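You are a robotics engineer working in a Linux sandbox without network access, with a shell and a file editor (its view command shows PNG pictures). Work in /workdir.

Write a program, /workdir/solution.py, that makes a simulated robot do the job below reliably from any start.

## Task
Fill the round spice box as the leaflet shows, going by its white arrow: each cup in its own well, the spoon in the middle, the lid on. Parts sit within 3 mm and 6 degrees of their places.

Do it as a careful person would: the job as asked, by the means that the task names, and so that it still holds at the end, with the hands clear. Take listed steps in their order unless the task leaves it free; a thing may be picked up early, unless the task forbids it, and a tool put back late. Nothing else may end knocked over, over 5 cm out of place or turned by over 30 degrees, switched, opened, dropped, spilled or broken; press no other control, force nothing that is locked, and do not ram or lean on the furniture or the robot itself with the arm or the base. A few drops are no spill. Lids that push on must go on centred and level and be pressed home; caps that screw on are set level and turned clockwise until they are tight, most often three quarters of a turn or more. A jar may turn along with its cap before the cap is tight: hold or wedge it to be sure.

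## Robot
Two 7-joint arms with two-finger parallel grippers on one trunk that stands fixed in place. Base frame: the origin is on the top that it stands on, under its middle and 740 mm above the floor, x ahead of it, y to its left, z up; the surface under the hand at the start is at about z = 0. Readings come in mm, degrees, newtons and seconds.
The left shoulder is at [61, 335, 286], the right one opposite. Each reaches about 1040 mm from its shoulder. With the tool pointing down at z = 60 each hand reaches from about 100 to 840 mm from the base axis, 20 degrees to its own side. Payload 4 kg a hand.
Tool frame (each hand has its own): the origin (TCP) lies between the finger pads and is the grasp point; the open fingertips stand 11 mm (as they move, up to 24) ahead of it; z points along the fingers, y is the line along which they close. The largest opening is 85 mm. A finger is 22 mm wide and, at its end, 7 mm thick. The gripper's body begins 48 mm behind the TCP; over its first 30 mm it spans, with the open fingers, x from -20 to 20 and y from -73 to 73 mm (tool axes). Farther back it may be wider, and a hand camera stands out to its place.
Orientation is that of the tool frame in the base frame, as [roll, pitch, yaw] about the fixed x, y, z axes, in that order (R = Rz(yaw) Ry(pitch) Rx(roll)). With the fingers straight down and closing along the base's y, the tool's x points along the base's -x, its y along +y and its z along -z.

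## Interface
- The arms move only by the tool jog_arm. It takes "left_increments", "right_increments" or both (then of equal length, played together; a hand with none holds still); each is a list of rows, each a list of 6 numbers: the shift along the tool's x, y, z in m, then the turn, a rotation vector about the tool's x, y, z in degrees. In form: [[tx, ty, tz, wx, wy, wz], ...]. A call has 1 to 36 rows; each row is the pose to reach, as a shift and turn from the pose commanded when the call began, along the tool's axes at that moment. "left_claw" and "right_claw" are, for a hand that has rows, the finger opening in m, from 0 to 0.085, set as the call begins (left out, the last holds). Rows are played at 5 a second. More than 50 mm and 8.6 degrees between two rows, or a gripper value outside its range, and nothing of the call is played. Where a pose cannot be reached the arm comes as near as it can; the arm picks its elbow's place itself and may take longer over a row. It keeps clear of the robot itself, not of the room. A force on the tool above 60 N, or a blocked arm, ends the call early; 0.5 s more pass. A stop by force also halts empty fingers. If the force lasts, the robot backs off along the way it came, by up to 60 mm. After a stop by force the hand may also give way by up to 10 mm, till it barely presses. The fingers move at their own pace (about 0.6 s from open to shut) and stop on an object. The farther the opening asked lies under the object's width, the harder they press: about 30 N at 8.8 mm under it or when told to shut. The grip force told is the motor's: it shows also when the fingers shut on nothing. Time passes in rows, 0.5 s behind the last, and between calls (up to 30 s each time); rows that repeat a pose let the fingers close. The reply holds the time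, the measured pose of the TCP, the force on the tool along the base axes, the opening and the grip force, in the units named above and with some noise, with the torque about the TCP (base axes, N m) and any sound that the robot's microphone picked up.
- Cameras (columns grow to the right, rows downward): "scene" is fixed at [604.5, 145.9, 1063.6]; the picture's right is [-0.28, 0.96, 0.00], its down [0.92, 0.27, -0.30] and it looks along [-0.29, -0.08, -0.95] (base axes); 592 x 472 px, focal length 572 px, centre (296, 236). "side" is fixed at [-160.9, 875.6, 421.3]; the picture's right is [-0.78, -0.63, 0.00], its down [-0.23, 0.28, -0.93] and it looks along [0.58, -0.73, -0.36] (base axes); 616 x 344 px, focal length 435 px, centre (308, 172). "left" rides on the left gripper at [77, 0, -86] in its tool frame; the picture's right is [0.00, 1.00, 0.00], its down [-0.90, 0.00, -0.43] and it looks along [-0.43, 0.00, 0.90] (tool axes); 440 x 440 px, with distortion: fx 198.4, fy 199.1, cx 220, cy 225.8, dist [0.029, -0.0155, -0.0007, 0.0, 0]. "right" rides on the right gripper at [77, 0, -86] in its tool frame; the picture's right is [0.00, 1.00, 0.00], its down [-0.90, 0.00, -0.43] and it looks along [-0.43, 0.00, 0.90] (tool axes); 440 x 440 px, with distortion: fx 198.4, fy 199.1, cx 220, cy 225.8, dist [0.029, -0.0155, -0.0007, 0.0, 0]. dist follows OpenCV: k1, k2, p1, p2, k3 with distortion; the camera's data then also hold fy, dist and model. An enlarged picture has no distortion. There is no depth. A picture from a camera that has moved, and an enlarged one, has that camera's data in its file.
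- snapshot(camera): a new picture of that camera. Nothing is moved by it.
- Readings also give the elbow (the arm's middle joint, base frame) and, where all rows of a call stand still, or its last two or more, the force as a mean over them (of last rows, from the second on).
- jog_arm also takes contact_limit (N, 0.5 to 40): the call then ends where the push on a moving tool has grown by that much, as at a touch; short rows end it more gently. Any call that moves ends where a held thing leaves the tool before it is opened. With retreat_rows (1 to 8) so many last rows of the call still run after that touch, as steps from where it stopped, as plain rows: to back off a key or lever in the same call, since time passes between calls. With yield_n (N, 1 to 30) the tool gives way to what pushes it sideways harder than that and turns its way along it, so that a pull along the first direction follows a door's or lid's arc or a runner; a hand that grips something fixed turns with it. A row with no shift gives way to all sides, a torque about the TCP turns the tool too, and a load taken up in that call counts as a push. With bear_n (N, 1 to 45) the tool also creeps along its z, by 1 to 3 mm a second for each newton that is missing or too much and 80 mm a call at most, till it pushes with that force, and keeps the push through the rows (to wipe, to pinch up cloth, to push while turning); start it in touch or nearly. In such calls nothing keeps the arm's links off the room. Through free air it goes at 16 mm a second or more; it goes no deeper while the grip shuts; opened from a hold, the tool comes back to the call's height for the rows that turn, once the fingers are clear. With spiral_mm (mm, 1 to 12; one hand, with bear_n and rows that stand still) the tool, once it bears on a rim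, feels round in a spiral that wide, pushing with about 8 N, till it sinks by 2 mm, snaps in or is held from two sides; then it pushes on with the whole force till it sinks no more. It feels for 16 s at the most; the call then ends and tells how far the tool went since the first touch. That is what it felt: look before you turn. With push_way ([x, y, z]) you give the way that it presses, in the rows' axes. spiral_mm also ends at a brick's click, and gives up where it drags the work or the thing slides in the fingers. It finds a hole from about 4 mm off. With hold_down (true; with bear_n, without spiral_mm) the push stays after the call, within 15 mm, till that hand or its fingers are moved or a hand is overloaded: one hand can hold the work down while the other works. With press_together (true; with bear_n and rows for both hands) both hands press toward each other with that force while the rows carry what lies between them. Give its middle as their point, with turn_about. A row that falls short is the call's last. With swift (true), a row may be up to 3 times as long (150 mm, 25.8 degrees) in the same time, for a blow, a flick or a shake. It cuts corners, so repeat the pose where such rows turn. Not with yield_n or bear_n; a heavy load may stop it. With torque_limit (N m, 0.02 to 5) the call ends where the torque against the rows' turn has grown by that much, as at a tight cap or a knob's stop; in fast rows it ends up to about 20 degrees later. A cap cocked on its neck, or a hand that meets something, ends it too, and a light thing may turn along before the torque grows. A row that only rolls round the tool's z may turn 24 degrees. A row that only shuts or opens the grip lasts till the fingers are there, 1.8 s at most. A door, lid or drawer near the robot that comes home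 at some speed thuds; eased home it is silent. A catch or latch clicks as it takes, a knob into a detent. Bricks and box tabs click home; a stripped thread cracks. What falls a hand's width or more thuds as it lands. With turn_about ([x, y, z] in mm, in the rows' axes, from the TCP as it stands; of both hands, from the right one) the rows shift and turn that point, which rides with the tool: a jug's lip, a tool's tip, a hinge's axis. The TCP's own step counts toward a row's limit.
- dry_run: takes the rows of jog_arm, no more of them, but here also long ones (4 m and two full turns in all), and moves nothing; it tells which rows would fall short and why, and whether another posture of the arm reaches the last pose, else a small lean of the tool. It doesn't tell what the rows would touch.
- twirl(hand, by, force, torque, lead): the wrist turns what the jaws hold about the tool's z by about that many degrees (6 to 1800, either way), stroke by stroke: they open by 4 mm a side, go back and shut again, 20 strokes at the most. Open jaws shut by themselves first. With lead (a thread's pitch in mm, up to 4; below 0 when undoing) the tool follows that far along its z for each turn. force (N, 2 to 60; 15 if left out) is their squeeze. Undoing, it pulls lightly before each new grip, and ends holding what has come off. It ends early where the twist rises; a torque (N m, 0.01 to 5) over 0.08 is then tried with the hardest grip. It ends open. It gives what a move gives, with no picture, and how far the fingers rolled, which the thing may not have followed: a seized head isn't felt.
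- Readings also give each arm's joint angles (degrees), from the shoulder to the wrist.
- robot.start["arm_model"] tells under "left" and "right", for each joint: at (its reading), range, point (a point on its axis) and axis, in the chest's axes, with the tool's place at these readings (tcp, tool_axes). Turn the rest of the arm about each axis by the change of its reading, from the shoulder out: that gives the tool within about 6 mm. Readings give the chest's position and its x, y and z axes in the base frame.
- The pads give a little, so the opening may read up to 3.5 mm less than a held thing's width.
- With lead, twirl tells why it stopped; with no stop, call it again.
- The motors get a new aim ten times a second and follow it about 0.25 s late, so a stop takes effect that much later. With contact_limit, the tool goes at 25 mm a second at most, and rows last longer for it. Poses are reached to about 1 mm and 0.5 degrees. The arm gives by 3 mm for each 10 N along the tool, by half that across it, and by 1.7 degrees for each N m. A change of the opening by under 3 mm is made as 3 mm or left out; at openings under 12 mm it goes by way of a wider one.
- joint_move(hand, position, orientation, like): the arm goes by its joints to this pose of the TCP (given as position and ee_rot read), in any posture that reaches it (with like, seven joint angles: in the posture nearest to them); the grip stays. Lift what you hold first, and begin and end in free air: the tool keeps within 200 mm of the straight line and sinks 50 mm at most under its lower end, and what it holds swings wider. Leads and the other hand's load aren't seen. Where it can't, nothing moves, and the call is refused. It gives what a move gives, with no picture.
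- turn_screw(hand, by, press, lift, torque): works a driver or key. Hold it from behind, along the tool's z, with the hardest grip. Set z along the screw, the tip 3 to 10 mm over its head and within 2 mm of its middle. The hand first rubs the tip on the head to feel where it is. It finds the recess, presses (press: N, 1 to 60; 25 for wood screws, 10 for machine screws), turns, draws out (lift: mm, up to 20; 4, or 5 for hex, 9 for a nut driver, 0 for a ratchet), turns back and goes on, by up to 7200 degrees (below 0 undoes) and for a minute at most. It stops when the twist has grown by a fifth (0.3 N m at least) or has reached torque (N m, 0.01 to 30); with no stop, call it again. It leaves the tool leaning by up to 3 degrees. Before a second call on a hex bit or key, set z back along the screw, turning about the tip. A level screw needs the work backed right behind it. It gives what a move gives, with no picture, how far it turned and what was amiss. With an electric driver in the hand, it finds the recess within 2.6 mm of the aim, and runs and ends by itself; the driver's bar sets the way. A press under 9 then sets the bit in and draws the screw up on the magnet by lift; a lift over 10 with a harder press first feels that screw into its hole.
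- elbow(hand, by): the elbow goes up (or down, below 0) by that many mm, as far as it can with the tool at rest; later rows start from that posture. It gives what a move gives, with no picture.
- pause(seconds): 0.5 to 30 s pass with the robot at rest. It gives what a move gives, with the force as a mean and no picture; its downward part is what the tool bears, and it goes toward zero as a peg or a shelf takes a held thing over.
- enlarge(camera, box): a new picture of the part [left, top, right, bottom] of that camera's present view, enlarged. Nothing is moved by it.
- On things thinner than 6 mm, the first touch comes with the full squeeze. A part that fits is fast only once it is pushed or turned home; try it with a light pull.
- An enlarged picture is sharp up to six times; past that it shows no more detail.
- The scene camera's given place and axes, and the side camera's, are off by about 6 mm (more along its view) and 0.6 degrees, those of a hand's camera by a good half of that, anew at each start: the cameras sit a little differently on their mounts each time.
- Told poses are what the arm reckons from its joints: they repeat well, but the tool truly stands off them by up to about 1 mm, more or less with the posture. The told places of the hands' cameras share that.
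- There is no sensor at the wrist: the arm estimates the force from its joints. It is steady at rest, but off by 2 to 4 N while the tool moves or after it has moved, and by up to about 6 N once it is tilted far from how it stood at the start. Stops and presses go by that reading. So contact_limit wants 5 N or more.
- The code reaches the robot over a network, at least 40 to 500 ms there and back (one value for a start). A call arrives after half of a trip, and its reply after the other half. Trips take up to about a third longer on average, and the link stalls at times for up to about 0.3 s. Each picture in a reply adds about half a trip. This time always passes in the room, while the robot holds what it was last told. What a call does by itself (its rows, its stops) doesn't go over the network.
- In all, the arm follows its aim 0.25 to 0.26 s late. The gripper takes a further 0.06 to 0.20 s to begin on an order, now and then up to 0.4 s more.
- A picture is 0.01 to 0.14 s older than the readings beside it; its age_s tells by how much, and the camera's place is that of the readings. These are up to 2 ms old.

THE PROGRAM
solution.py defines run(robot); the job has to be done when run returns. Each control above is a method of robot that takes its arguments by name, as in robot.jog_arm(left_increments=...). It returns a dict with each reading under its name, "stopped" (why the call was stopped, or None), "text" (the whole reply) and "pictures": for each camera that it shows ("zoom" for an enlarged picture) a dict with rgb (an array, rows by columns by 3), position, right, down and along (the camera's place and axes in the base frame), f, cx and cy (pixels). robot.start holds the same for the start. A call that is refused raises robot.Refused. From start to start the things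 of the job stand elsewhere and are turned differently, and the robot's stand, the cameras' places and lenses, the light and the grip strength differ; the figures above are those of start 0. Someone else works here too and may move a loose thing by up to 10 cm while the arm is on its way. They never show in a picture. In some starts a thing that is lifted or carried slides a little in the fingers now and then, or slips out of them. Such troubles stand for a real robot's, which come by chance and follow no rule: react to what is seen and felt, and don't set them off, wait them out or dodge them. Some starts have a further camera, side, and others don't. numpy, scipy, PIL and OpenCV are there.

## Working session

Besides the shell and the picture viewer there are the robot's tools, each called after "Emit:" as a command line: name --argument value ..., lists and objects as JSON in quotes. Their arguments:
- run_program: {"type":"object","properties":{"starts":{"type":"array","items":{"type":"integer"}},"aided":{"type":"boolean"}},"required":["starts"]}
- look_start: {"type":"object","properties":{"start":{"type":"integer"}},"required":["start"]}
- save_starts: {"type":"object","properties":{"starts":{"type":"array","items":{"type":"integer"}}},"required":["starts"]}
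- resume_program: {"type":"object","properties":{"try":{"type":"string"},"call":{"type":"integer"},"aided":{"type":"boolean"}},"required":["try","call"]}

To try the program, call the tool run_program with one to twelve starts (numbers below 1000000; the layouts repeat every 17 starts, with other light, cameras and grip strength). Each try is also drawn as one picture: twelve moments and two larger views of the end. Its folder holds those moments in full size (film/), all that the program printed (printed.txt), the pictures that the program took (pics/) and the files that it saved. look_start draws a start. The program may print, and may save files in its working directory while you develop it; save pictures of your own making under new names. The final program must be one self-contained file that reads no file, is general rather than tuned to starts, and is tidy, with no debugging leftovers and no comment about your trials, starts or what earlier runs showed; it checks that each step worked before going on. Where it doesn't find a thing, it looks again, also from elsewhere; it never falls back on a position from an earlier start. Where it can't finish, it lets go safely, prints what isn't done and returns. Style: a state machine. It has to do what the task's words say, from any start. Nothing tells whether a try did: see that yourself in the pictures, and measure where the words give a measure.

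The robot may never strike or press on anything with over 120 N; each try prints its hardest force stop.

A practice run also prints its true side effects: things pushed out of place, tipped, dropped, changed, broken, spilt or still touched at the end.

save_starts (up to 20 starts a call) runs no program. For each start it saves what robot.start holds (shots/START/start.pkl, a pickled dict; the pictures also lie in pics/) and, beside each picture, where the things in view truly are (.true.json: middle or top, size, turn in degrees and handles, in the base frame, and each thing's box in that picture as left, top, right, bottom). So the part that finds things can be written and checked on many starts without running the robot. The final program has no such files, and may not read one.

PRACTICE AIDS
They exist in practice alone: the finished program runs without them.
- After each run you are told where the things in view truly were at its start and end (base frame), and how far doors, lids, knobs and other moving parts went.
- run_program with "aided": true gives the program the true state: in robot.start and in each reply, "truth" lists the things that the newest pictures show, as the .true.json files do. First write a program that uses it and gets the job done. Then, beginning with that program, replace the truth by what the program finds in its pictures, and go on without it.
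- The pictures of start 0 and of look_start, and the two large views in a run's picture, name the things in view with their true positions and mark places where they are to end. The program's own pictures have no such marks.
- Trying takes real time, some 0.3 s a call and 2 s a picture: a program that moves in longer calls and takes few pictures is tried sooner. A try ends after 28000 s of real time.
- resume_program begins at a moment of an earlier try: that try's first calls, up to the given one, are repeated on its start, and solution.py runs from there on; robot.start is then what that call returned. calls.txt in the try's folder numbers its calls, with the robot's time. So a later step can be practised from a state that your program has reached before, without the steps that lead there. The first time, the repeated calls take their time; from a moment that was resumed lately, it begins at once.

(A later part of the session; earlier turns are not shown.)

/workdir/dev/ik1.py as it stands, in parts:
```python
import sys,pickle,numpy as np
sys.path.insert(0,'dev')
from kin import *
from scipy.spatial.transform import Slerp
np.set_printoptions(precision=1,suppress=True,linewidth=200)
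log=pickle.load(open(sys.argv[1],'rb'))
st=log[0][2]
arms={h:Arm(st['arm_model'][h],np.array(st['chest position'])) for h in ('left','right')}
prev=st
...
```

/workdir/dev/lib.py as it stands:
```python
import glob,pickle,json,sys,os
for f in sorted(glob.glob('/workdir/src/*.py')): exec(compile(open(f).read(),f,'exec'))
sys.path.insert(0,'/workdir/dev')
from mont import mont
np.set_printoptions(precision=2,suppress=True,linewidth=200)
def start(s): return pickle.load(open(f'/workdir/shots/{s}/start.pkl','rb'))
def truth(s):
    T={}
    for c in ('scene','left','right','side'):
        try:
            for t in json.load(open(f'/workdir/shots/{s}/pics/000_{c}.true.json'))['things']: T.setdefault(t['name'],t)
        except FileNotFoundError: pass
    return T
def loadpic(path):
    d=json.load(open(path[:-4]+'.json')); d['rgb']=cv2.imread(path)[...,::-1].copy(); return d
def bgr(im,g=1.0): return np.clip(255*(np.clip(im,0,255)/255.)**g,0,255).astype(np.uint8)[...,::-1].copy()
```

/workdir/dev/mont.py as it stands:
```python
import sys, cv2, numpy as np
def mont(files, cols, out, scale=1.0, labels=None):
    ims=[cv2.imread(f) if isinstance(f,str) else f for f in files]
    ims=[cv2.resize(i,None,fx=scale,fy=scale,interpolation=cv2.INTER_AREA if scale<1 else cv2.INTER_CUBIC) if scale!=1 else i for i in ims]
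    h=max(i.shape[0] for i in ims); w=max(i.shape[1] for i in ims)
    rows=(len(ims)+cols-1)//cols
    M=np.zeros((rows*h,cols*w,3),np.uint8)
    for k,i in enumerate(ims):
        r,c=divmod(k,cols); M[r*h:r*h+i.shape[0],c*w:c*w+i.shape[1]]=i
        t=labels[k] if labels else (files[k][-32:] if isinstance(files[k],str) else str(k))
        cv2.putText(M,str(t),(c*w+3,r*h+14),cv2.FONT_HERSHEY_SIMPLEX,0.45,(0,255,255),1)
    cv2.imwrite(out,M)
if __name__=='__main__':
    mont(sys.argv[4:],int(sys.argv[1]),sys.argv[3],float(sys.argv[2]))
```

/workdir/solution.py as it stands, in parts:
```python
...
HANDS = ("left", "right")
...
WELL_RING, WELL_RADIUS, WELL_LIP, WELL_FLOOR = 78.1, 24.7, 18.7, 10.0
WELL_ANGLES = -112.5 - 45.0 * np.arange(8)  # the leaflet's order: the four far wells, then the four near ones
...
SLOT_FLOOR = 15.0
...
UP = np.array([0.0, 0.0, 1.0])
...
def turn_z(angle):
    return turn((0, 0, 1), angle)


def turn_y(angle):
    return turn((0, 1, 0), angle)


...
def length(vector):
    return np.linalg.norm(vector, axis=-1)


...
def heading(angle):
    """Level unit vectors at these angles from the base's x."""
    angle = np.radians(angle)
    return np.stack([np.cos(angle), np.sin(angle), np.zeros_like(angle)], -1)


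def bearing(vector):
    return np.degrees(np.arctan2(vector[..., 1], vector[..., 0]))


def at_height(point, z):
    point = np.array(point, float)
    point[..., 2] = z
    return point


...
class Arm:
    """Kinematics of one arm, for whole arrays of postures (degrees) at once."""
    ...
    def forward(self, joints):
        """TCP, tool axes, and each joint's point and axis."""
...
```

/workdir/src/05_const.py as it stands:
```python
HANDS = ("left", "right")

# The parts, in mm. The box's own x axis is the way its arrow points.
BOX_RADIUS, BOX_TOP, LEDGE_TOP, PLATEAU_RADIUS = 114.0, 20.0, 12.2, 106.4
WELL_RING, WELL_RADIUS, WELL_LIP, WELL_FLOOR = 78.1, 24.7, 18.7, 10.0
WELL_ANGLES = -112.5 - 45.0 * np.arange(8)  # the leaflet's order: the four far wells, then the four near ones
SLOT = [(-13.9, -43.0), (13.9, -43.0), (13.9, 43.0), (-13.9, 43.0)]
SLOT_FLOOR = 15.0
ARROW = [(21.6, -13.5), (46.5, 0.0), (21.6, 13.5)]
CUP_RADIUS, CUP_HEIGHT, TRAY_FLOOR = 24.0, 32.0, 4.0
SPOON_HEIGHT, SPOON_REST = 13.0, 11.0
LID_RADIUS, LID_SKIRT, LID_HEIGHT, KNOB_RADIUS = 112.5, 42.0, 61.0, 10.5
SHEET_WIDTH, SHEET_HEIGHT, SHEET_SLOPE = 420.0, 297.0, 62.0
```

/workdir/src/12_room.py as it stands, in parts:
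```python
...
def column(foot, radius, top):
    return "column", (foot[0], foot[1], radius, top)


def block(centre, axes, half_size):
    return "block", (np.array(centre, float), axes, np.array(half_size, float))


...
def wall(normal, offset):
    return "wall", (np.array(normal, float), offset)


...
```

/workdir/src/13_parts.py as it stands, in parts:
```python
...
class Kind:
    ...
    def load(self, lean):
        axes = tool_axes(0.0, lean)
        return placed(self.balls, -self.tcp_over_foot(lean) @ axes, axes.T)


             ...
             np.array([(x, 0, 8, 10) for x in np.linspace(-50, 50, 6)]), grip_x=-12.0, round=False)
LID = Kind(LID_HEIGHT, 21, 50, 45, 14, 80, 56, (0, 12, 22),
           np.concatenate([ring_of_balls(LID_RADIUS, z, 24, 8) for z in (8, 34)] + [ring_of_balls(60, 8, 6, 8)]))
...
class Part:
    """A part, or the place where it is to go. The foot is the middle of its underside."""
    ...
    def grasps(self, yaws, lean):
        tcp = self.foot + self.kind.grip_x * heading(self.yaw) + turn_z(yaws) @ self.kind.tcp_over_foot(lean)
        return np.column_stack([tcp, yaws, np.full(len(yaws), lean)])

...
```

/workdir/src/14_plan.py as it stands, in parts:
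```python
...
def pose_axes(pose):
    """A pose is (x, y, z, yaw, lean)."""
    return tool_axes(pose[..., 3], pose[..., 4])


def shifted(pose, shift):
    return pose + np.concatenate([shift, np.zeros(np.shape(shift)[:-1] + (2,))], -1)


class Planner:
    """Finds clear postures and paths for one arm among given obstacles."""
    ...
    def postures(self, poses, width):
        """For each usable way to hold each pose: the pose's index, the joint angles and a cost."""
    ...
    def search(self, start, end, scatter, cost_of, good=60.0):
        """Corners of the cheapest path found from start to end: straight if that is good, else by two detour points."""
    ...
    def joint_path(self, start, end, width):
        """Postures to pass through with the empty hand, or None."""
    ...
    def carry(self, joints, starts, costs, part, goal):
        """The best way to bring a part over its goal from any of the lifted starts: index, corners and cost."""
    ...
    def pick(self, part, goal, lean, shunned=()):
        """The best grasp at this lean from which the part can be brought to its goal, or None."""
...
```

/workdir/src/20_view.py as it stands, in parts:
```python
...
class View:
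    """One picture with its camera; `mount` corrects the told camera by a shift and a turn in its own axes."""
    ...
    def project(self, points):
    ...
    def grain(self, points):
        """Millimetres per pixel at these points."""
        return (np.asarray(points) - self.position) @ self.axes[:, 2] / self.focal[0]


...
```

```bash
cd /workdir; export OMP_NUM_THREADS=1; cat > src/40_hand.py <<'E'


# ---------------------------------------------------------------- the robot

class Setback(Exception):
    """A step did not go as planned."""


class Rig:
    """The robot with its latest readings."""

    def __init__(self, robot):
        self.robot, self.readings = robot, robot.start
        self.hands = {name: Hand(self, name) for name in HANDS}

    def call(self, control, **arguments):
        try:
            reply = getattr(self.robot, control)(**arguments)
        except self.robot.Refused as refusal:
            raise Setback(f"{control} was refused: {refusal}") from refusal
        if "left_position" in reply:
            self.readings = reply
        return reply

    def other(self, hand):
        return next(other for other in self.hands.values() if other is not hand)


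class Hand:
    """One arm with its gripper. It keeps track of the commanded pose, from which the rows of a jog count."""

    def __init__(self, rig, name):
        self.rig, self.name = rig, name
        self.arm = Arm(rig.readings["arm_model"][name], rig.readings["chest position"], rig.readings["chest axes"])
        self.aim = self.position, self.axes

    def reading(self, key):
        return np.array(self.rig.readings[f"{self.name}_{key}"], float)

    @property
    def position(self):
        return self.reading("position")

    @property
    def axes(self):
        return Rotation.from_euler("xyz", self.reading("ee_rot"), degrees=True).as_matrix()

    @property
    def joints(self):
        return self.reading("joint angles")

    @property
    def width(self):
        return float(np.clip(self.reading("width"), 0, 85))

    @property
    def pose(self):
        """The commanded pose as (x, y, z, yaw, lean)."""
        position, axes = self.aim
        return np.append(position, [bearing(axes[:, 1]) + 90, np.degrees(np.arctan2(axes[2, 0], -axes[2, 2]))])

    def arrive(self, position, axes, reply):
        """Notes where a move has ended; True if that is where it should."""
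        miss, twist = length(self.position - position), length(self.axes - axes).max()
        exact = not reply["stopped"] and miss < 1.8 and twist < 0.015
        self.aim = (position, axes) if exact else (self.position, self.axes)
        return not reply["stopped"] and miss < 8 and twist < 0.06

    def rows(self, poses):
        position, axes = self.aim
        turns = Rotation.from_matrix(axes.T @ pose_axes(poses)).as_rotvec(degrees=True)
        return {f"{self.name}_increments": np.column_stack([(poses[:, :3] - position) @ axes / 1000, turns]).tolist()}

    def jog(self, poses, opening=None, **options):
        if opening is not None:
            options[f"{self.name}_claw"] = opening / 1000
        reply = self.rig.call("jog_arm", **self.rows(poses), **options)
        return self.arrive(poses[-1, :3], pose_axes(poses[-1]), reply)

    def steps(self, corners, stride):
        """Rows from the commanded pose through the corners, easing in and out of each piece."""
        start, steps = self.pose, []
        corners = np.array(corners, float)
        corners[:, 3] -= 360 * np.round((corners[0, 3] - start[3]) / 360)
        for end in corners:
            count = int(np.ceil(max(length(end[:3] - start[:3]) / stride, length(end[3:] - start[3:]) / 6, 1)))
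            shares = np.cumsum([0.5] + [1] * (count - 1) + [0.5]) / count if count > 1 else np.ones(1)
            steps.append(start + shares[:, None] * (end - start))
            start = end
        return np.concatenate(steps + [[start, start]])

    def glide(self, corners, stride=22.0, opening=None):
        """Moves through free air."""
        steps = self.steps(corners, stride)
        for poses in np.array_split(steps, -(-len(steps) // 28)):
            if len(steps) > 14 and "would fall short" in self.rig.call("dry_run", **self.rows(poses))["text"]:
                raise Setback(f"the {self.name} arm cannot follow its path")
            if not self.jog(poses, opening):
                raise Setback(f"the {self.name} arm was stopped on its way")

    def feel(self, pose, stride=4.0, limit=9.0):
        """Moves straight to a pose, or until something is touched; True if nothing was."""
        stride = max(stride, length(pose[:3] - self.pose[:3]) / 30)
        return self.jog(self.steps([pose], stride), contact_limit=limit)

    def set_opening(self, opening):
        self.jog(np.array([self.pose] * 4), opening)

    def swing(self, postures):
        """Goes through postures by the joints."""
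        for joints in postures:
            position, axes = self.arm.forward(joints)[:2]
            orientation = Rotation.from_matrix(axes).as_euler("xyz", degrees=True)
            reply = self.rig.call("joint_move", hand=self.name, position=position.tolist(),
                                  orientation=orientation.tolist(), like=joints.tolist())
            if not self.arrive(position, axes, reply):
                raise Setback(f"the {self.name} arm was stopped on its way")

    def obstacles(self):
        """This arm, as it stands, as obstacles for the other."""
        tcp, axes, points, _ = self.arm.forward(self.joints)
        shoulder, elbow, wrist = points[[1, 3, 5]]
        return [column(self.arm.base, 75, 360), rod(shoulder, elbow, 75), rod(elbow, wrist, 72),
                rod(wrist, tcp - 110 * axes[:, 2], 100), rod(tcp - 60 * axes[:, 2], tcp - 30 * axes[:, 2], 80)]
E
cat > dev/rec.py <<'E'

import pickle, time
np.set_printoptions(precision=1, suppress=True, linewidth=200)
LOG = []
class Recorder:
    def __init__(self, robot):
        self._r = robot; self.start = robot.start; self.Refused = robot.Refused
        LOG.append(('start', {}, robot.start))
    def __getattr__(self, name):
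        def f(**k):
            r = getattr(self._r, name)(**k)
            LOG.append((name, k, r))
            if name in ('jog_arm', 'joint_move') and r['stopped']: print('   #', len(LOG)-1, name, 'stopped:', r['stopped'])
            return r
        return f
def note(*a): LOG.append(('note', a, {}))
E
cat > dev/exp3.py <<'E'

ORDER=['cardamom','rose petal','clove','turmeric','dried peel','cinnamon','rock sugar','chilli']
def run(robot):
    try: run2(Recorder(robot))
    finally: pickle.dump(LOG, open('log.pkl', 'wb'))
def run2(robot):
    rig = Rig(robot); T = {t['name']: t for t in robot.start['truth']}
    L=T['spice box leaflet']; u=heading(L['yaw']+90.); foot=at_height(L['centre'],0)-96.5*u
    ax=turn_z(L['yaw']+90.)@turn_y(-62)
    t=T['cup tray']; tu=heading(t['yaw']+90.); tv=heading(t['yaw']+180.); tc=np.array(t['centre'])
    fixed=[TABLE]+MAST+[block(foot+ax[:,0]*148,ax,(155,218,10)),wall(tu,tc@tu+320),wall(-tv,-tc@tv+860)]
    if 'napkin' in T: n=np.array(T['napkin']['centre']); fixed+=[column(n+dx*tu,40,55) for dx in (-50,0,50)]
    def get():
        parts={n:Part(n,CUP,at_height(T[n+' cup']['centre'],T[n+' cup']['foot_top_z'][0])) for n in ORDER}
        parts['spoon']=Part('spoon',SPOON,at_height(T['spice spoon']['centre'],T['spice spoon']['foot_top_z'][0]),T['spice spoon']['yaw']+180)
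        parts['lid']=Part('lid',LID,at_height(T['clear lid']['centre'],T['clear lid']['foot_top_z'][0]))
        B=at_height(T['spice box']['centre'],0); yaw=T['spice box']['yaw']-90
        goals={n:Part(n,CUP,B+WELL_RING*heading(yaw+a)+WELL_FLOOR*UP) for n,a in zip(ORDER,WELL_ANGLES)}
        goals['spoon']=Part('spoon',SPOON,B+SLOT_FLOOR*UP,yaw-90); goals['lid']=Part('lid',LID,B+12*UP)
        return parts, goals, B
    def planner(hand, n=None):
        parts, goals, B = get()
        return Planner(hand.arm, fixed+[column(B,114,19)]+rig.other(hand).obstacles()+[x for m,p in parts.items() if m!=n for x in p.obstacles()])
    def travel(hand, q):
        path = planner(hand).joint_path(hand.joints, q, 85)
        print('  path', hand.joints, '->', path)
        hand.swing(path); print('  got', hand.joints, rig.readings['clock'])
    def park(hand):
        az = 60 if hand.name == 'left' else -50
        ps = np.array([[*(hand.arm.base+260*heading(az)+330*UP), y, 0] for y in (az+90, az-90, az+180)])
        i, q, c = planner(hand).postures(ps, 85); k = np.argmin(c+0.1*np.abs(q-hand.joints).sum(1)); travel(hand, q[k])
    snaps = {}
    def look(hand, tag, p, rad):
        if hand.name not in snaps: snaps[hand.name] = robot.start['pictures'][hand.name], Rotation.from_euler('xyz', robot.start[hand.name+'_ee_rot'], degrees=True).as_matrix(), np.array(robot.start[hand.name+'_position'])
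        c, R0, p0 = snaps[hand.name]; v = View(c)
        u = v.project((p-hand.position)@hand.axes@R0.T+p0); s = rad/v.grain((p-hand.position)@hand.axes@R0.T+p0)
        s = min(s, 219); u = np.clip(u, s, 440-s)
        note(tag, hand.name, rig.readings)
        r = rig.call('enlarge', camera=hand.name, box=[int(x) for x in (*(u-s), *(u+s))])
        for t in r['truth']:
            if t['name'] in T and length(np.array(t['centre'])-T[t['name']]['centre']) > 2: print('  moved', t['name'], t['centre'], t.get('foot_top_z'), t.get('yaw'), t.get('tilt'))
            T[t['name']] = t
    for h in ('right', 'left'): park(rig.hands[h])
    rig.call('snapshot', camera='scene')
    last = None
    for n in get()[0]:
        hand = rig.hands['right' if n == 'lid' else 'left']
        if n == 'lid': park(rig.hands['left'])
        parts, goals, B = get(); part, goal = parts[n], goals[n]; kind = part.kind
        picks = []
        for lean in kind.leans:
            pk = planner(hand, n).pick(part, goal, lean)
            if pk: picks.append(pk)
            if pk and pk.cost < 90: break
        pk = min(picks, key=lambda p: p.cost); print(n, 'grasp', pk.grasp, pk.cost)
        travel(hand, pk.joints)
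        hand.glide([pk.hover], opening=kind.opening)
        look(hand, 'hover '+n, part.foot+kind.height*UP, 130 if n == 'lid' else 55)
        part = get()[0][n]
        grasp = part.grasps(pk.grasp[3:4], pk.grasp[4])[0]
        if length(grasp-pk.grasp) > 3: print('MOVED', grasp-pk.grasp); hand.glide([shifted(grasp, -kind.hover*pose_axes(grasp)[:, 2])])
        hand.glide([shifted(grasp, -30*pose_axes(grasp)[:, 2])])
        ok = hand.feel(grasp); hand.set_opening(max(kind.width-10, 0))
        print('  gripped', ok, hand.width, hand.reading('gripper_force'), hand.reading('wrist_force'))
        lift = part.lift(grasp, pk.backward); hand.glide(lift[1:], stride=12)
        i, corners, cost = planner(hand, n).carry(hand.joints[None], lift[-1:], np.zeros(1), part, goal)
        print('  carry', corners, cost, hand.width)
        hand.glide(corners)
        look(hand, 'held '+n, hand.position, 300)
        look(hand, 'heldzoom '+n, hand.position, 50)
        goal = get()[1][n]
        end = goal.grasps(corners[-1, 3:4], grasp[4])[0]
        hand.glide([shifted(end, 14*UP)], stride=12)
        ok = hand.feel(shifted(end, -8*UP), stride=2, limit=8 if n != 'lid' else 20)
        print('  placed', ok, hand.position-end[:3], hand.reading('wrist_force'), hand.width)
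        hand.set_opening(kind.release)
        hand.glide([shifted(end, 60*UP)])
        look(hand, 'placed '+n, goal.foot, 130)
    park(hand)
    rig.call('snapshot', camera='scene')
E
cat src/*.py dev/rec.py dev/exp3.py > solution.py
```

```text
(no output)
```

Emit:
run_program --starts '[13]' --aided true

```text
start 13: the program crashed; ended at 0 s after 0 calls; force stops 0; side effects: none; picture: runs/009_start13/film.png
truly, at the start (base frame, mm): spice box middle [318.0, -2.0, 10.0], turned -89.0 degrees; turmeric cup middle [256.0, 190.0, 20.0], turned -90.0 degrees; clove cup middle [420.0, 354.0, 20.0], turned -90.0 degrees; rose petal cup middle [256.0, 354.0, 20.0], turned -90.0 degrees; cardamom cup middle [338.0, 354.0, 20.0], turned -90.0 degrees; chilli cup middle [395.0, 287.0, 20.0], turned 105.0 degrees; rock sugar cup middle [269.0, 282.0, 20.0], turned 148.0 degrees; cinnamon cup middle [338.0, 190.0, 20.0], turned -90.0 degrees; dried peel cup middle [420.0, 190.0, 20.0], turned -90.0 degrees; spice spoon middle [338.0, 272.0, 18.0], turned -90.0 degrees; clear lid middle [319.0, -257.0, 31.0], turned -90.0 degrees; spice box leaflet middle [570.0, 2.0, 133.0], turned -90.0 degrees; napkin middle [265.0, 493.0, 20.0], its own corners [[274.0, 507.0, 1.0], [168.0, 437.0, 3.0], [165.0, 533.0, 8.0], [269.0, 468.0, 54.0]], 19% lying open; cup tray middle [338.0, 272.0, 7.0], turned -90.0 degrees
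truly, at the end (base frame, mm): spice box middle [318.0, -2.0, 10.0], turned -89.0 degrees; turmeric cup middle [256.0, 190.0, 20.0], turned -90.0 degrees; clove cup middle [420.0, 354.0, 20.0], turned -90.0 degrees; rose petal cup middle [256.0, 354.0, 20.0], turned -90.0 degrees; cardamom cup middle [338.0, 354.0, 20.0], turned -90.0 degrees; chilli cup middle [395.0, 287.0, 20.0], turned 105.0 degrees; rock sugar cup middle [269.0, 282.0, 20.0], turned 148.0 degrees; cinnamon cup middle [338.0, 190.0, 20.0], turned -90.0 degrees; dried peel cup middle [420.0, 190.0, 20.0], turned -90.0 degrees; spice spoon middle [338.0, 272.0, 18.0], turned -90.0 degrees; clear lid middle [319.0, -257.0, 31.0], turned -90.0 degrees; spice box leaflet middle [570.0, 2.0, 133.0], turned -90.0 degrees; napkin middle [265.0, 493.0, 20.0], its own corners [[274.0, 507.0, 1.0], [168.0, 437.0, 3.0], [165.0, 533.0, 8.0], [269.0, 468.0, 54.0]], 19% lying open; cup tray middle [338.0, 272.0, 7.0], turned -90.0 degrees
Traceback (most recent call last):
  File "solution.py", line 757, in run
    try: run2(Recorder(robot))
         ~~~~^^^^^^^^^^^^^^^^^
  File "solution.py", line 796, in run2
    for h in ('right', 'left'): park(rig.hands[h])
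                                ~~~~^^^^^^^^^^^^^^
  File "solution.py", line 784, in park
    i, q, c = planner(hand).postures(ps, 85); k = np.argmin(c+0.1*np.abs(q-hand.joints).sum(1)); travel(hand, q[k])
                                                  ~~~~~~~~~^^^^^^^^^^^^^^^^^^^^^^^^^^^^^^^^^^^^
ValueError: attempt to get argmin of an empty sequence
```

```bash
cd /workdir; export OMP_NUM_THREADS=1; python - <<'E'
s=open('dev/exp3.py').read()
a=s.index("        az = 60"); b=s.index("    snaps = {}")
s=s[:a]+"""        sg = 1 if hand.name == 'left' else -1
        ps = np.array([[*(hand.arm.base+r*heading(sg*az)+330*UP), sg*az+y, 0] for y in (90, -90, 180) for az in (20, 40, 60, 80) for r in (200, 260)])
        i, q, c = planner(hand).postures(ps, 85); k = np.argmin(c+0.1*np.abs(q-hand.joints).sum(1)-0.5*sg*ps[i, 1]); travel(hand, q[k])
"""+s[b:]
open('dev/exp3.py','w').write(s)
E
cat src/*.py dev/rec.py dev/exp3.py > solution.py
```

```text
(no output)
```

Emit:
run_program --starts '[13]' --aided true

```text
start 13: the program ran to its end; ended at 322 s after 170 calls; force stops 0; side effects: none; picture: runs/010_start13/film.png
truly, at the start (base frame, mm): spice box middle [318.0, -2.0, 10.0], turned -89.0 degrees; turmeric cup middle [256.0, 190.0, 20.0], turned -90.0 degrees; clove cup middle [420.0, 354.0, 20.0], turned -90.0 degrees; rose petal cup middle [256.0, 354.0, 20.0], turned -90.0 degrees; cardamom cup middle [338.0, 354.0, 20.0], turned -90.0 degrees; chilli cup middle [395.0, 287.0, 20.0], turned 105.0 degrees; rock sugar cup middle [269.0, 282.0, 20.0], turned 148.0 degrees; cinnamon cup middle [338.0, 190.0, 20.0], turned -90.0 degrees; dried peel cup middle [420.0, 190.0, 20.0], turned -90.0 degrees; spice spoon middle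 [338.0, 272.0, 18.0], turned -90.0 degrees; clear lid middle [319.0, -257.0, 31.0], turned -90.0 degrees; spice box leaflet middle [570.0, 2.0, 133.0], turned -90.0 degrees; napkin middle [265.0, 493.0, 20.0], its own corners [[274.0, 507.0, 1.0], [168.0, 437.0, 3.0], [165.0, 533.0, 8.0], [269.0, 468.0, 54.0]], 19% lying open; cup tray middle [338.0, 272.0, 7.0], turned -90.0 degrees
truly, at the end (base frame, mm): spice box middle [318.0, -2.0, 10.0], turned -90.0 degrees; turmeric cup middle [348.0, -74.0, 24.0], turned -24.0 degrees; clove cup middle [390.0, -31.0, 24.0], turned -96.0 degrees; rose petal cup middle [389.0, 28.0, 24.0], turned -154.0 degrees; cardamom cup middle [347.0, 70.0, 24.0], turned -138.0 degrees; chilli cup middle [287.0, 69.0, 24.0], turned 109.0 degrees; rock sugar cup middle [245.0, 27.0, 24.0], turned 74.0 degrees; cinnamon cup middle [245.0, -33.0, 24.0], turned -80.0 degrees; dried peel cup middle [289.0, -75.0, 24.0], turned -110.0 degrees; spice spoon middle [317.0, -2.0, 22.0], turned -89.0 degrees; clear lid middle [318.0, -1.0, 43.0], turned -52.0 degrees; napkin middle [265.0, 493.0, 20.0], its own corners [[274.0, 507.0, 1.0], [168.0, 437.0, 3.0], [165.0, 533.0, 8.0], [269.0, 468.0, 54.0]], 19% lying open
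 0.1 -2.5] [0.8 0.4 0.8] 48.0
  moved rock sugar cup [245.0, 26.0, 24.0] [8.0, 40.0] 74.0 0
chilli grasp [395.  287.   39.7 200.    0. ] 39.59566006285604
  path [  26.6   43.8  -55.9  107.9 -139.5  -64.9  -17.5] -> [[ 19.2  33.  -41.4 110.6 -94.  -29.5  41.9]
 [ 12.7  27.7 -23.8 122.  -46.1   7.1  98.9]
 [  7.1  21.9   0.  123.   -0.   35.1 152.9]]
  got [  6.   21.8  -1.2 123.2   0.5  34.8 152.5] 225.9
  gripped True 47.7 33.9 [-0.1  0.8  0.4]
  carry [[395.  287.   89.7 200.    0. ]
 [286.9  69.6  89.7 204.    0. ]] 25.766377242704323 47.7
  moved chilli cup [286.0, 69.0, 70.0] [54.0, 86.0] 109.0 0
   # 163 jog_arm stopped: stopped in row 11 (left hand): the force on the tool changed by as much as was asked; the commanded pose now lies on the row's line, as far along as the tool got
  placed False [ 0.3 -0.2 -1.9] [-0.7  2.2  2.9] 47.7
  moved chilli cup [287.0, 69.0, 24.0] [8.0, 40.0] 109.0 0
spoon grasp [338.  256.7  41.8  90.   12. ] 80.75687055161397
  path [ 48.3  23.3  -0.7 121.7   0.9  35.3 106.2] -> [[  28.5   20.8    0.1  127.    16.8   39.2 -132.2]]
  got [  29.4   20.9    1.6  126.9   15.5   39.  -130.5] 261.7
  gripped True 12.0 35.3 [ 0.9  0.6 -0.3]
  carry [[338.  256.7  84.8  90.   12. ]
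 [318.3 -17.3  84.8  91.   12. ]] 60.22985641214745 12.0
  moved spice spoon [318.0, -2.0, 61.0] [54.0, 67.0] -89.0 0
   # 183 jog_arm stopped: stopped in row 11 (left hand): the force on the tool changed by as much as was asked; the commanded pose now lies on the row's line, as far along as the tool got
  placed False [ 0.2  0.2 -0.1] [0.9 1.2 0.4] 12.0
  moved spice spoon [317.0, -2.0, 22.0] [15.0, 28.0] -89.0 0
  path [  56.3   37.3   -2.3   95.2    9.    58.2 -154.8] -> [[  30.3   16.   131.   109.7  -12.2   81.2 -156.3]]
  got [  24.5   18.5  128.6  109.7  -14.5   82.2 -152.5] 290.2
lid grasp [ 319. -257.   71.  130.    0.] 68.57526047854006
  path [-39.3  -6.7   1.  108.4   0.1  78.1  90.3] -> [[ 15.5   9.2   0.1 130.8  -0.   40.  114.6]]
  got [ 11.4   9.3  -4.7 130.8   1.4  40.  112.7] 294.1
  gripped True 25.5 37.9 [1.5 0.5 1.2]
  carry [[ 319. -257.  127.  130.    0.]
 [ 318.   -2.  127.  168.    0.]] 28.109798234882756 25.5
  moved clear lid [318.0, -2.0, 86.0] [55.0, 117.0] -52.0 0
  placed False [0.3 0.5 0.2] [ 0.4 -3.9 14.2] 25.5
  moved clear lid [318.0, -1.0, 43.0] [12.0, 73.0] -52.0 0
  path [ 40.8  27.1 -15.1 106.    9.1  48.1 107.5] -> [[-40.1  -6.5   0.2 108.3   0.   78.2  90.3]]
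  got [-39.2  -6.8   0.9 108.6   0.1  78.   90.1] 322.3
```

```bash
cd /workdir; grep -v "path\|got\|^ \[" runs/010_start13/printed.txt | head -70 | cut -c1-150
```

```text
cardamom grasp [338.  354.   39.7 300.    0. ] 74.82441511087407
  gripped True 47.7 31.3 [-1.1  1.2  1.5]
  carry [[338.  354.   89.7 300.    0. ]
  moved cardamom cup [346.0, 70.0, 70.0] [54.0, 86.0] -138.0 0
  placed False [ 0.7  0.  -2.1] [-1.2  0.2  0.7] 47.7
  moved cardamom cup [347.0, 70.0, 24.0] [8.0, 40.0] -138.0 0
rose petal grasp [259.9 357.3  42.3 220.   22. ] 61.93015764402169
  gripped True 48.0 32.0 [0.4 2.6 0.3]
  carry [[259.9 357.3  92.3 220.   22. ]
  moved rose petal cup [389.0, 28.0, 70.0] [53.0, 86.0] -154.0 0
  placed False [ 0.1 -0.1 -1.7] [-0.7  0.3  0. ] 48.0
  moved rose petal cup [389.0, 28.0, 24.0] [8.0, 40.0] -154.0 0
clove grasp [420.  354.   39.7 270.    0. ] 37.6467434494504
  gripped True 48.0 32.8 [-0.1  0.5  0.7]
  carry [[420.  354.   89.7 270.    0. ]
  moved clove cup [390.0, -31.0, 70.0] [54.0, 86.0] -96.0 0
  placed False [ 0.2 -0.4 -1.9] [ 0.6 -0.6 -0.2] 48.0
  moved clove cup [390.0, -31.0, 24.0] [8.0, 40.0] -96.0 0
turmeric grasp [258.5 188.6  41.6 150.   12. ] 51.0114203607628
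  gripped True 47.7 34.5 [ 1.6 -0.6  0.4]
  carry [[258.5 188.6  91.6 150.   12. ]
  moved turmeric cup [349.0, -74.0, 70.0] [54.0, 87.0] -24.0 0
  placed False [ 0.2 -0.4 -2.2] [0.5 0.  1. ] 47.7
  moved turmeric cup [349.0, -74.0, 24.0] [8.0, 40.0] -24.0 0
dried peel grasp [420.  190.   39.7 200.    0. ] 34.81400389702928
  gripped True 48.0 34.1 [-0.1  1.   0.1]
  carry [[420.  190.   89.7 200.    0. ]
  moved dried peel cup [289.0, -75.0, 70.0] [54.0, 86.0] -110.0 0
  placed False [ 0.1 -0.1 -1.8] [1.1 1.5 1.3] 48.0
  moved dried peel cup [289.0, -75.0, 24.0] [8.0, 40.0] -110.0 0
cinnamon grasp [338.  190.   39.7 290.    0. ] 44.70190756132541
  gripped True 48.0 31.6 [0.4 0.4 1.5]
  carry [[338.  190.   89.7 290.    0. ]
  moved cinnamon cup [245.0, -33.0, 70.0] [54.0, 86.0] -80.0 0
  placed False [ 0.2 -0.1 -1.8] [-0.4  0.7  0.6] 48.0
  moved cinnamon cup [246.0, -33.0, 24.0] [8.0, 40.0] -80.0 0
rock sugar grasp [271.8 281.5  41.6 170.   12. ] 67.20426914269163
  gripped True 48.0 33.9 [-0.2 -0.1  0. ]
  carry [[271.8 281.5  91.6 170.   12. ]
  moved rock sugar cup [245.0, 26.0, 71.0] [55.0, 87.0] 74.0 0
  placed False [ 0.4  0.1 -2.5] [0.8 0.4 0.8] 48.0
  moved rock sugar cup [245.0, 26.0, 24.0] [8.0, 40.0] 74.0 0
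chilli grasp [395.  287.   39.7 200.    0. ] 39.59566006285604
  gripped True 47.7 33.9 [-0.1  0.8  0.4]
  carry [[395.  287.   89.7 200.    0. ]
  moved chilli cup [286.0, 69.0, 70.0] [54.0, 86.0] 109.0 0
  placed False [ 0.3 -0.2 -1.9] [-0.7  2.2  2.9] 47.7
  moved chilli cup [287.0, 69.0, 24.0] [8.0, 40.0] 109.0 0
spoon grasp [338.  256.7  41.8  90.   12. ] 80.75687055161397
  gripped True 12.0 35.3 [ 0.9  0.6 -0.3]
  carry [[338.  256.7  84.8  90.   12. ]
  moved spice spoon [318.0, -2.0, 61.0] [54.0, 67.0] -89.0 0
  placed False [ 0.2  0.2 -0.1] [0.9 1.2 0.4] 12.0
  moved spice spoon [317.0, -2.0, 22.0] [15.0, 28.0] -89.0 0
lid grasp [ 319. -257.   71.  130.    0.] 68.57526047854006
  gripped True 25.5 37.9 [1.5 0.5 1.2]
  carry [[ 319. -257.  127.  130.    0.]
  moved clear lid [318.0, -2.0, 86.0] [55.0, 117.0] -52.0 0
  placed False [0.3 0.5 0.2] [ 0.4 -3.9 14.2] 25.5
  moved clear lid [318.0, -1.0, 43.0] [12.0, 73.0] -52.0 0
```

View /workdir/runs/010_start13/film.png

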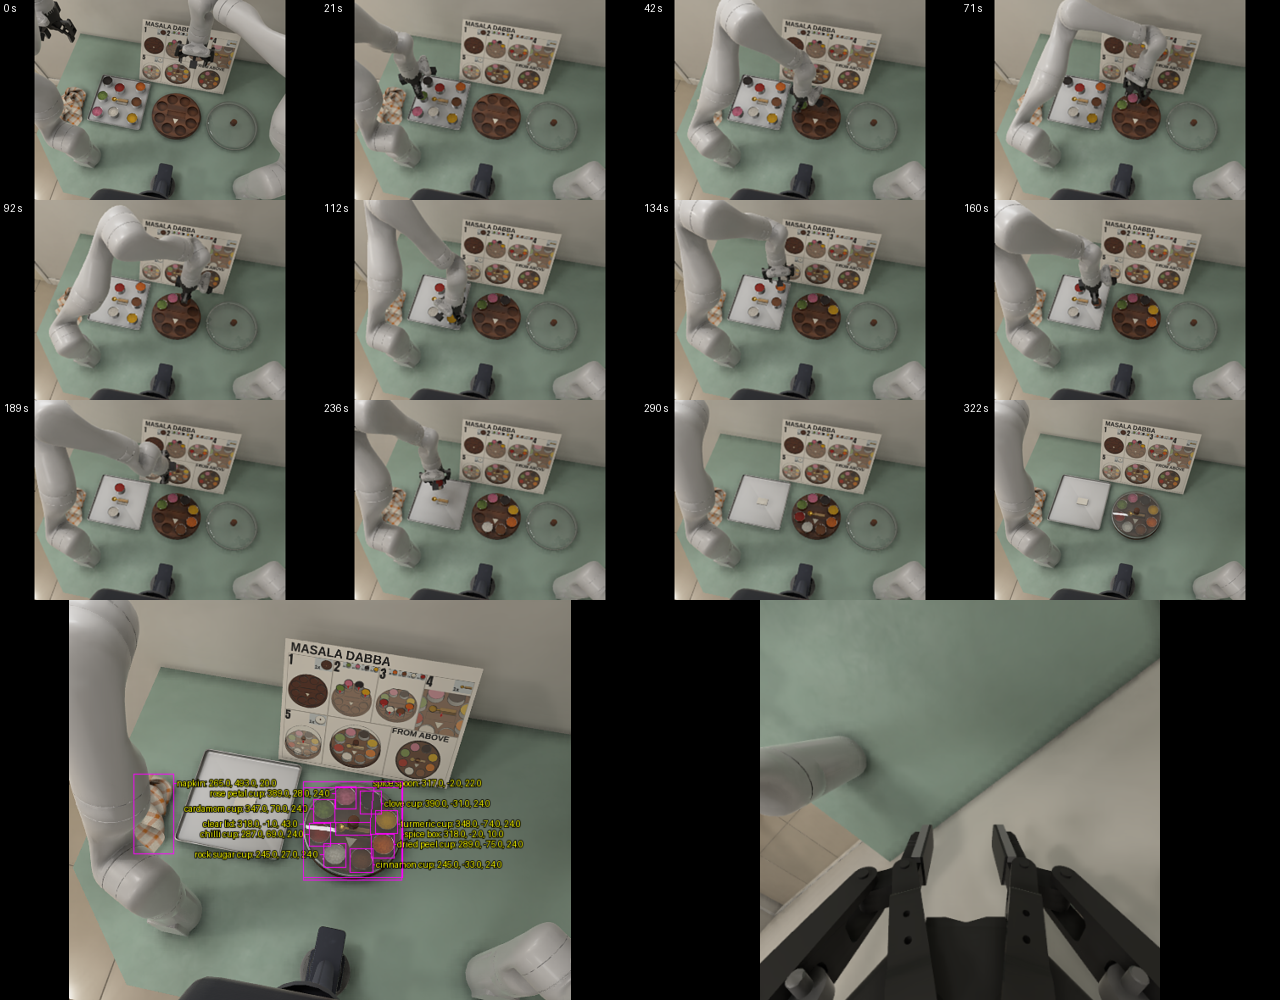

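```bash
cd /workdir; export OMP_NUM_THREADS=1; cat > dev/show.py <<'E'
exec(open('/workdir/dev/lib.py').read())
import re
def shots(run):
    log=pickle.load(open(glob.glob(f'/workdir/runs/{run}*/log.pkl')[0],'rb')); out=[]
    for i,(k,a,r) in enumerate(log):
        if k=='note' and i+1<len(log) and log[i+1][2].get('pictures'): out.append((a[0],a[1],a[2],list(log[i+1][2]['pictures'].values())[0],log[i+1][2].get('truth')))
    return log,out
if __name__=='__main__':
    log,S=shots(sys.argv[1]); S=[s for s in S if re.search(sys.argv[2],s[0])]
    mont([bgr(s[3]['rgb']) for s in S],int(sys.argv[3]),'dev/m1.png',float(sys.argv[4]),[s[0] for s in S])
E
python dev/show.py 010 'card|clove|sugar|spoon|lid' 4 0.75
python - <<'E'
exec(open('/workdir/dev/lib.py').read())
log=pickle.load(open('runs/010_start13/log.pkl','rb'))
for i,(k,a,r) in enumerate(log):
    if k=='jog_arm':
        ks=[x for x in r if x not in log[0][2] and 'mean force' not in x and 'joints allow' not in x]
        if ks and i>150: print(i,ks,[l for l in r['text'].split('\n') if not l.startswith(('left','right','chest','clock'))])
E
```

```text
163 ['stopped in row 11 (left hand)'] ["stopped in row 11 (left hand): the force on the tool changed by as much as was asked; the commanded pose now lies on the row's line, as far along as the tool got"]
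183 ['stopped in row 11 (left hand)'] ["stopped in row 11 (left hand): the force on the tool changed by as much as was asked; the commanded pose now lies on the row's line, as far along as the tool got"]
```

View /workdir/dev/m1.png

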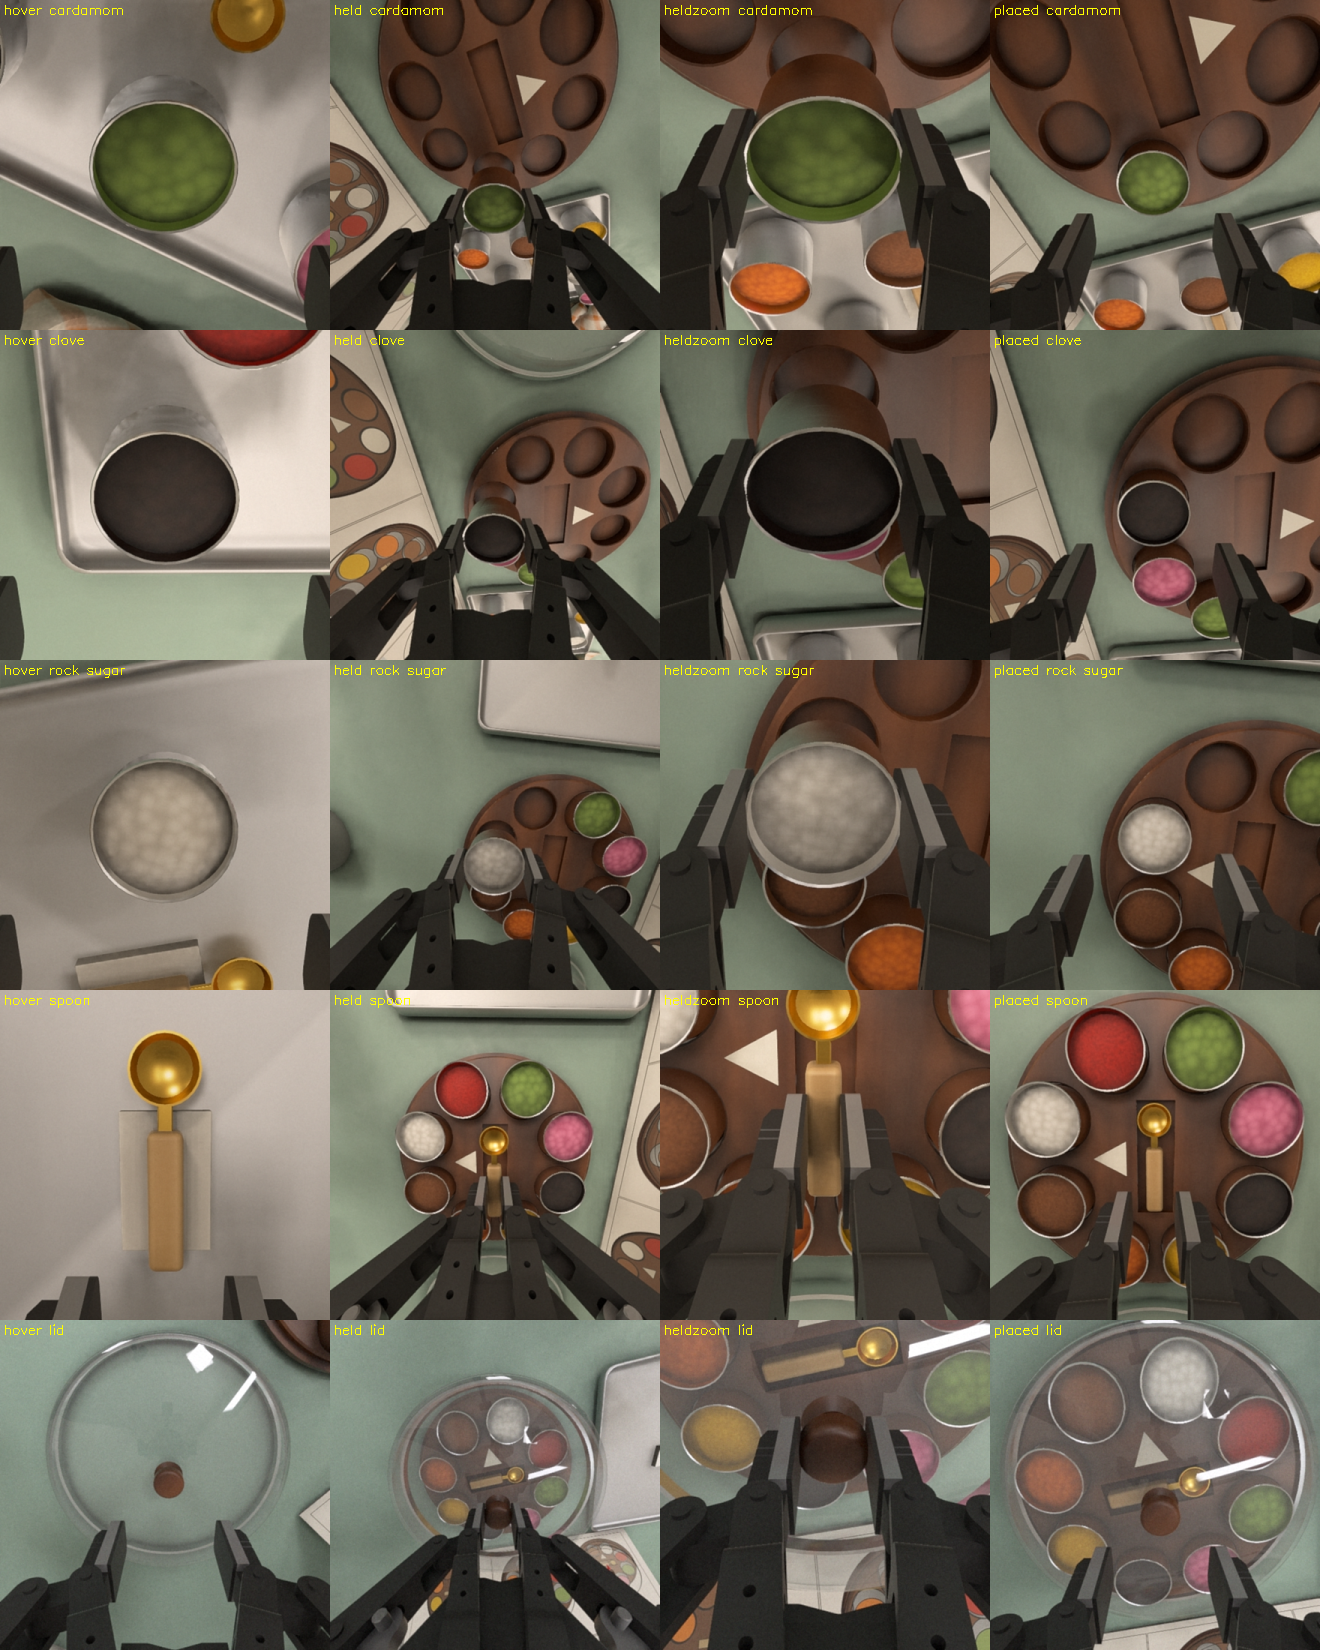

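```bash
cd /workdir; export OMP_NUM_THREADS=1; sed -i 's/78.1, 24.7, 18.7, 10.0/78.1, 24.7, 18.7, 8.0/; s/112.5, 42.0, 61.0, 10.5/112.5, 42.0, 61.0, 13.0/' src/05_const.py
sed -i 's/LID = Kind(LID_HEIGHT, 21, 50, 45/LID = Kind(LID_HEIGHT, 26, 54, 48/' src/13_parts.py
python - <<'E'
s=open('dev/exp3.py').read()
s=s.replace("print('  path', hand.joints, '->', path)\n        hand.swing(path); print('  got', hand.joints, rig.readings['clock'])","hand.swing(path)")
a=s.index("    rig.call('snapshot', camera='scene')\n    last"); 
s=s[:a]+'''    note('survey', 'scene', rig.readings); rig.call('snapshot', camera='scene')
    if 'side' in robot.start['pictures']: note('survey', 'side', rig.readings); rig.call('snapshot', camera='side')
    def calib(hand):
        B = get()[2]; az = bearing(B-hand.arm.base)
        for y, lean in ((az+100, 0), (az+180, 0), (az+260, 0)):
            ps = np.array([[*(B+150*UP), y+dy, lean] for dy in (0, -15, 15)])
            i, q, c = planner(hand).postures(ps, 85)
            if not len(i): continue
            k = np.argmin(c+0.1*np.abs(q-hand.joints).sum(1)); travel(hand, q[k]); hand.glide([ps[i[k]]])
            look(hand, 'calib', B+20*UP, 135)
            if y == az+180: note('wide', hand.name, rig.readings); rig.call('snapshot', camera=hand.name)
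    def do(n, hand):
        parts, goals, B = get(); part, goal = parts[n], goals[n]; kind = part.kind
        picks = []
        for lean in kind.leans:
            pk = planner(hand, n).pick(part, goal, lean)
            if pk: picks.append(pk)
            if pk and pk.cost < 90: break
        if not picks: raise Setback('no pick')
        pk = min(picks, key=lambda p: p.cost); print(n, 'grasp', pk.grasp, round(pk.cost), rig.readings['clock'])
        travel(hand, pk.joints)
        hand.glide([pk.hover], opening=kind.opening)
        look(hand, 'hover '+n, part.foot+kind.height*UP, 130 if n == 'lid' else 55)
        part = get()[0][n]
        grasp = part.grasps(pk.grasp[3:4], pk.grasp[4])[0]
        if length(grasp-pk.grasp) > 3: print('MOVED', grasp-pk.grasp); note('widemoved '+n, hand.name, rig.readings); rig.call('snapshot', camera=hand.name); raise Setback('moved')
        hand.glide([shifted(grasp, -30*pose_axes(grasp)[:, 2])])
        ok = hand.feel(grasp); hand.set_opening(max(kind.width-10, 0))
        print('  gripped', ok, hand.width, hand.reading('gripper_force'))
        lift = part.lift(grasp, pk.backward); hand.glide(lift[1:], stride=12)
        i, corners, cost = planner(hand, n).carry(hand.joints[None], lift[-1:], np.zeros(1), part, goal)
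        print('  carry', len(corners), round(cost), hand.width)
        hand.glide(corners)
        look(hand, 'held '+n, hand.position, 300)
        if n != 'lid': look(hand, 'heldzoom '+n, hand.position, 50)
        goal = get()[1][n]
        end = goal.grasps(corners[-1, 3:4], grasp[4])[0]
        off = get()[0][n].foot-at_height(goal.foot, kind.carry_height)
        if length(off) > 1.8: print('  SLID', off); end = shifted(end, -off)
        hand.glide([shifted(end, 15*UP)], stride=12)
        ok = hand.feel(shifted(end, -4*UP), stride=2, limit=8 if n != 'lid' else 20)
        print('  placed', ok, hand.position-end[:3], hand.width)
        hand.set_opening(kind.release)
        hand.glide([shifted(end, 60*UP)])
        look(hand, 'placed '+n, goal.foot, 130)
    calib(rig.hands['left'])
    for n in get()[0]:
        hand = rig.hands['right' if n == 'lid' else 'left']
        if n == 'lid':
            park(rig.hands['left']); note('survey2', 'scene', rig.readings); rig.call('snapshot', camera='scene'); calib(hand)
        for attempt in range(3):
            try: do(n, hand); break
            except Setback as e:
                print('SETBACK', e, hand.width, hand.position)
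                note('setback '+n, hand.name, rig.readings); r = rig.call('snapshot', camera=hand.name)
                for t in r['truth']:
                    if t['name'] in T and length(np.array(t['centre'])-T[t['name']]['centre']) > 2: print('  moved', t['name'], t['centre'], t.get('foot_top_z'), t.get('yaw'), t.get('tilt'))
                    T[t['name']] = t
                hand.set_opening(get()[0][n].kind.opening)
                hand.glide([shifted(hand.pose, 40*UP)])
    park(hand)
    note('end', 'scene', rig.readings); rig.call('snapshot', camera='scene')
'''
s=s.replace("if name in ('jog_arm'","if name in ('jog_arm'")
open('dev/exp3.py','w').write(s)
s=open('dev/rec.py').read()
s=s.replace("and r['stopped']:","and r['stopped'] and 'as much as was asked' not in r['stopped']:")
open('dev/rec.py','w').write(s)
s=open('dev/rec.py').read()
s+='''
import sys
class Quiet:
    def __init__(self): self.f = open('out.txt', 'w')
    def write(self, t): self.f.write(t); self.f.flush()
    def flush(self): pass
sys.stdout = Quiet()
'''
open('dev/rec.py','w').write(s)
E
cat src/*.py dev/rec.py dev/exp3.py > solution.py
```

```text
(no output)
```

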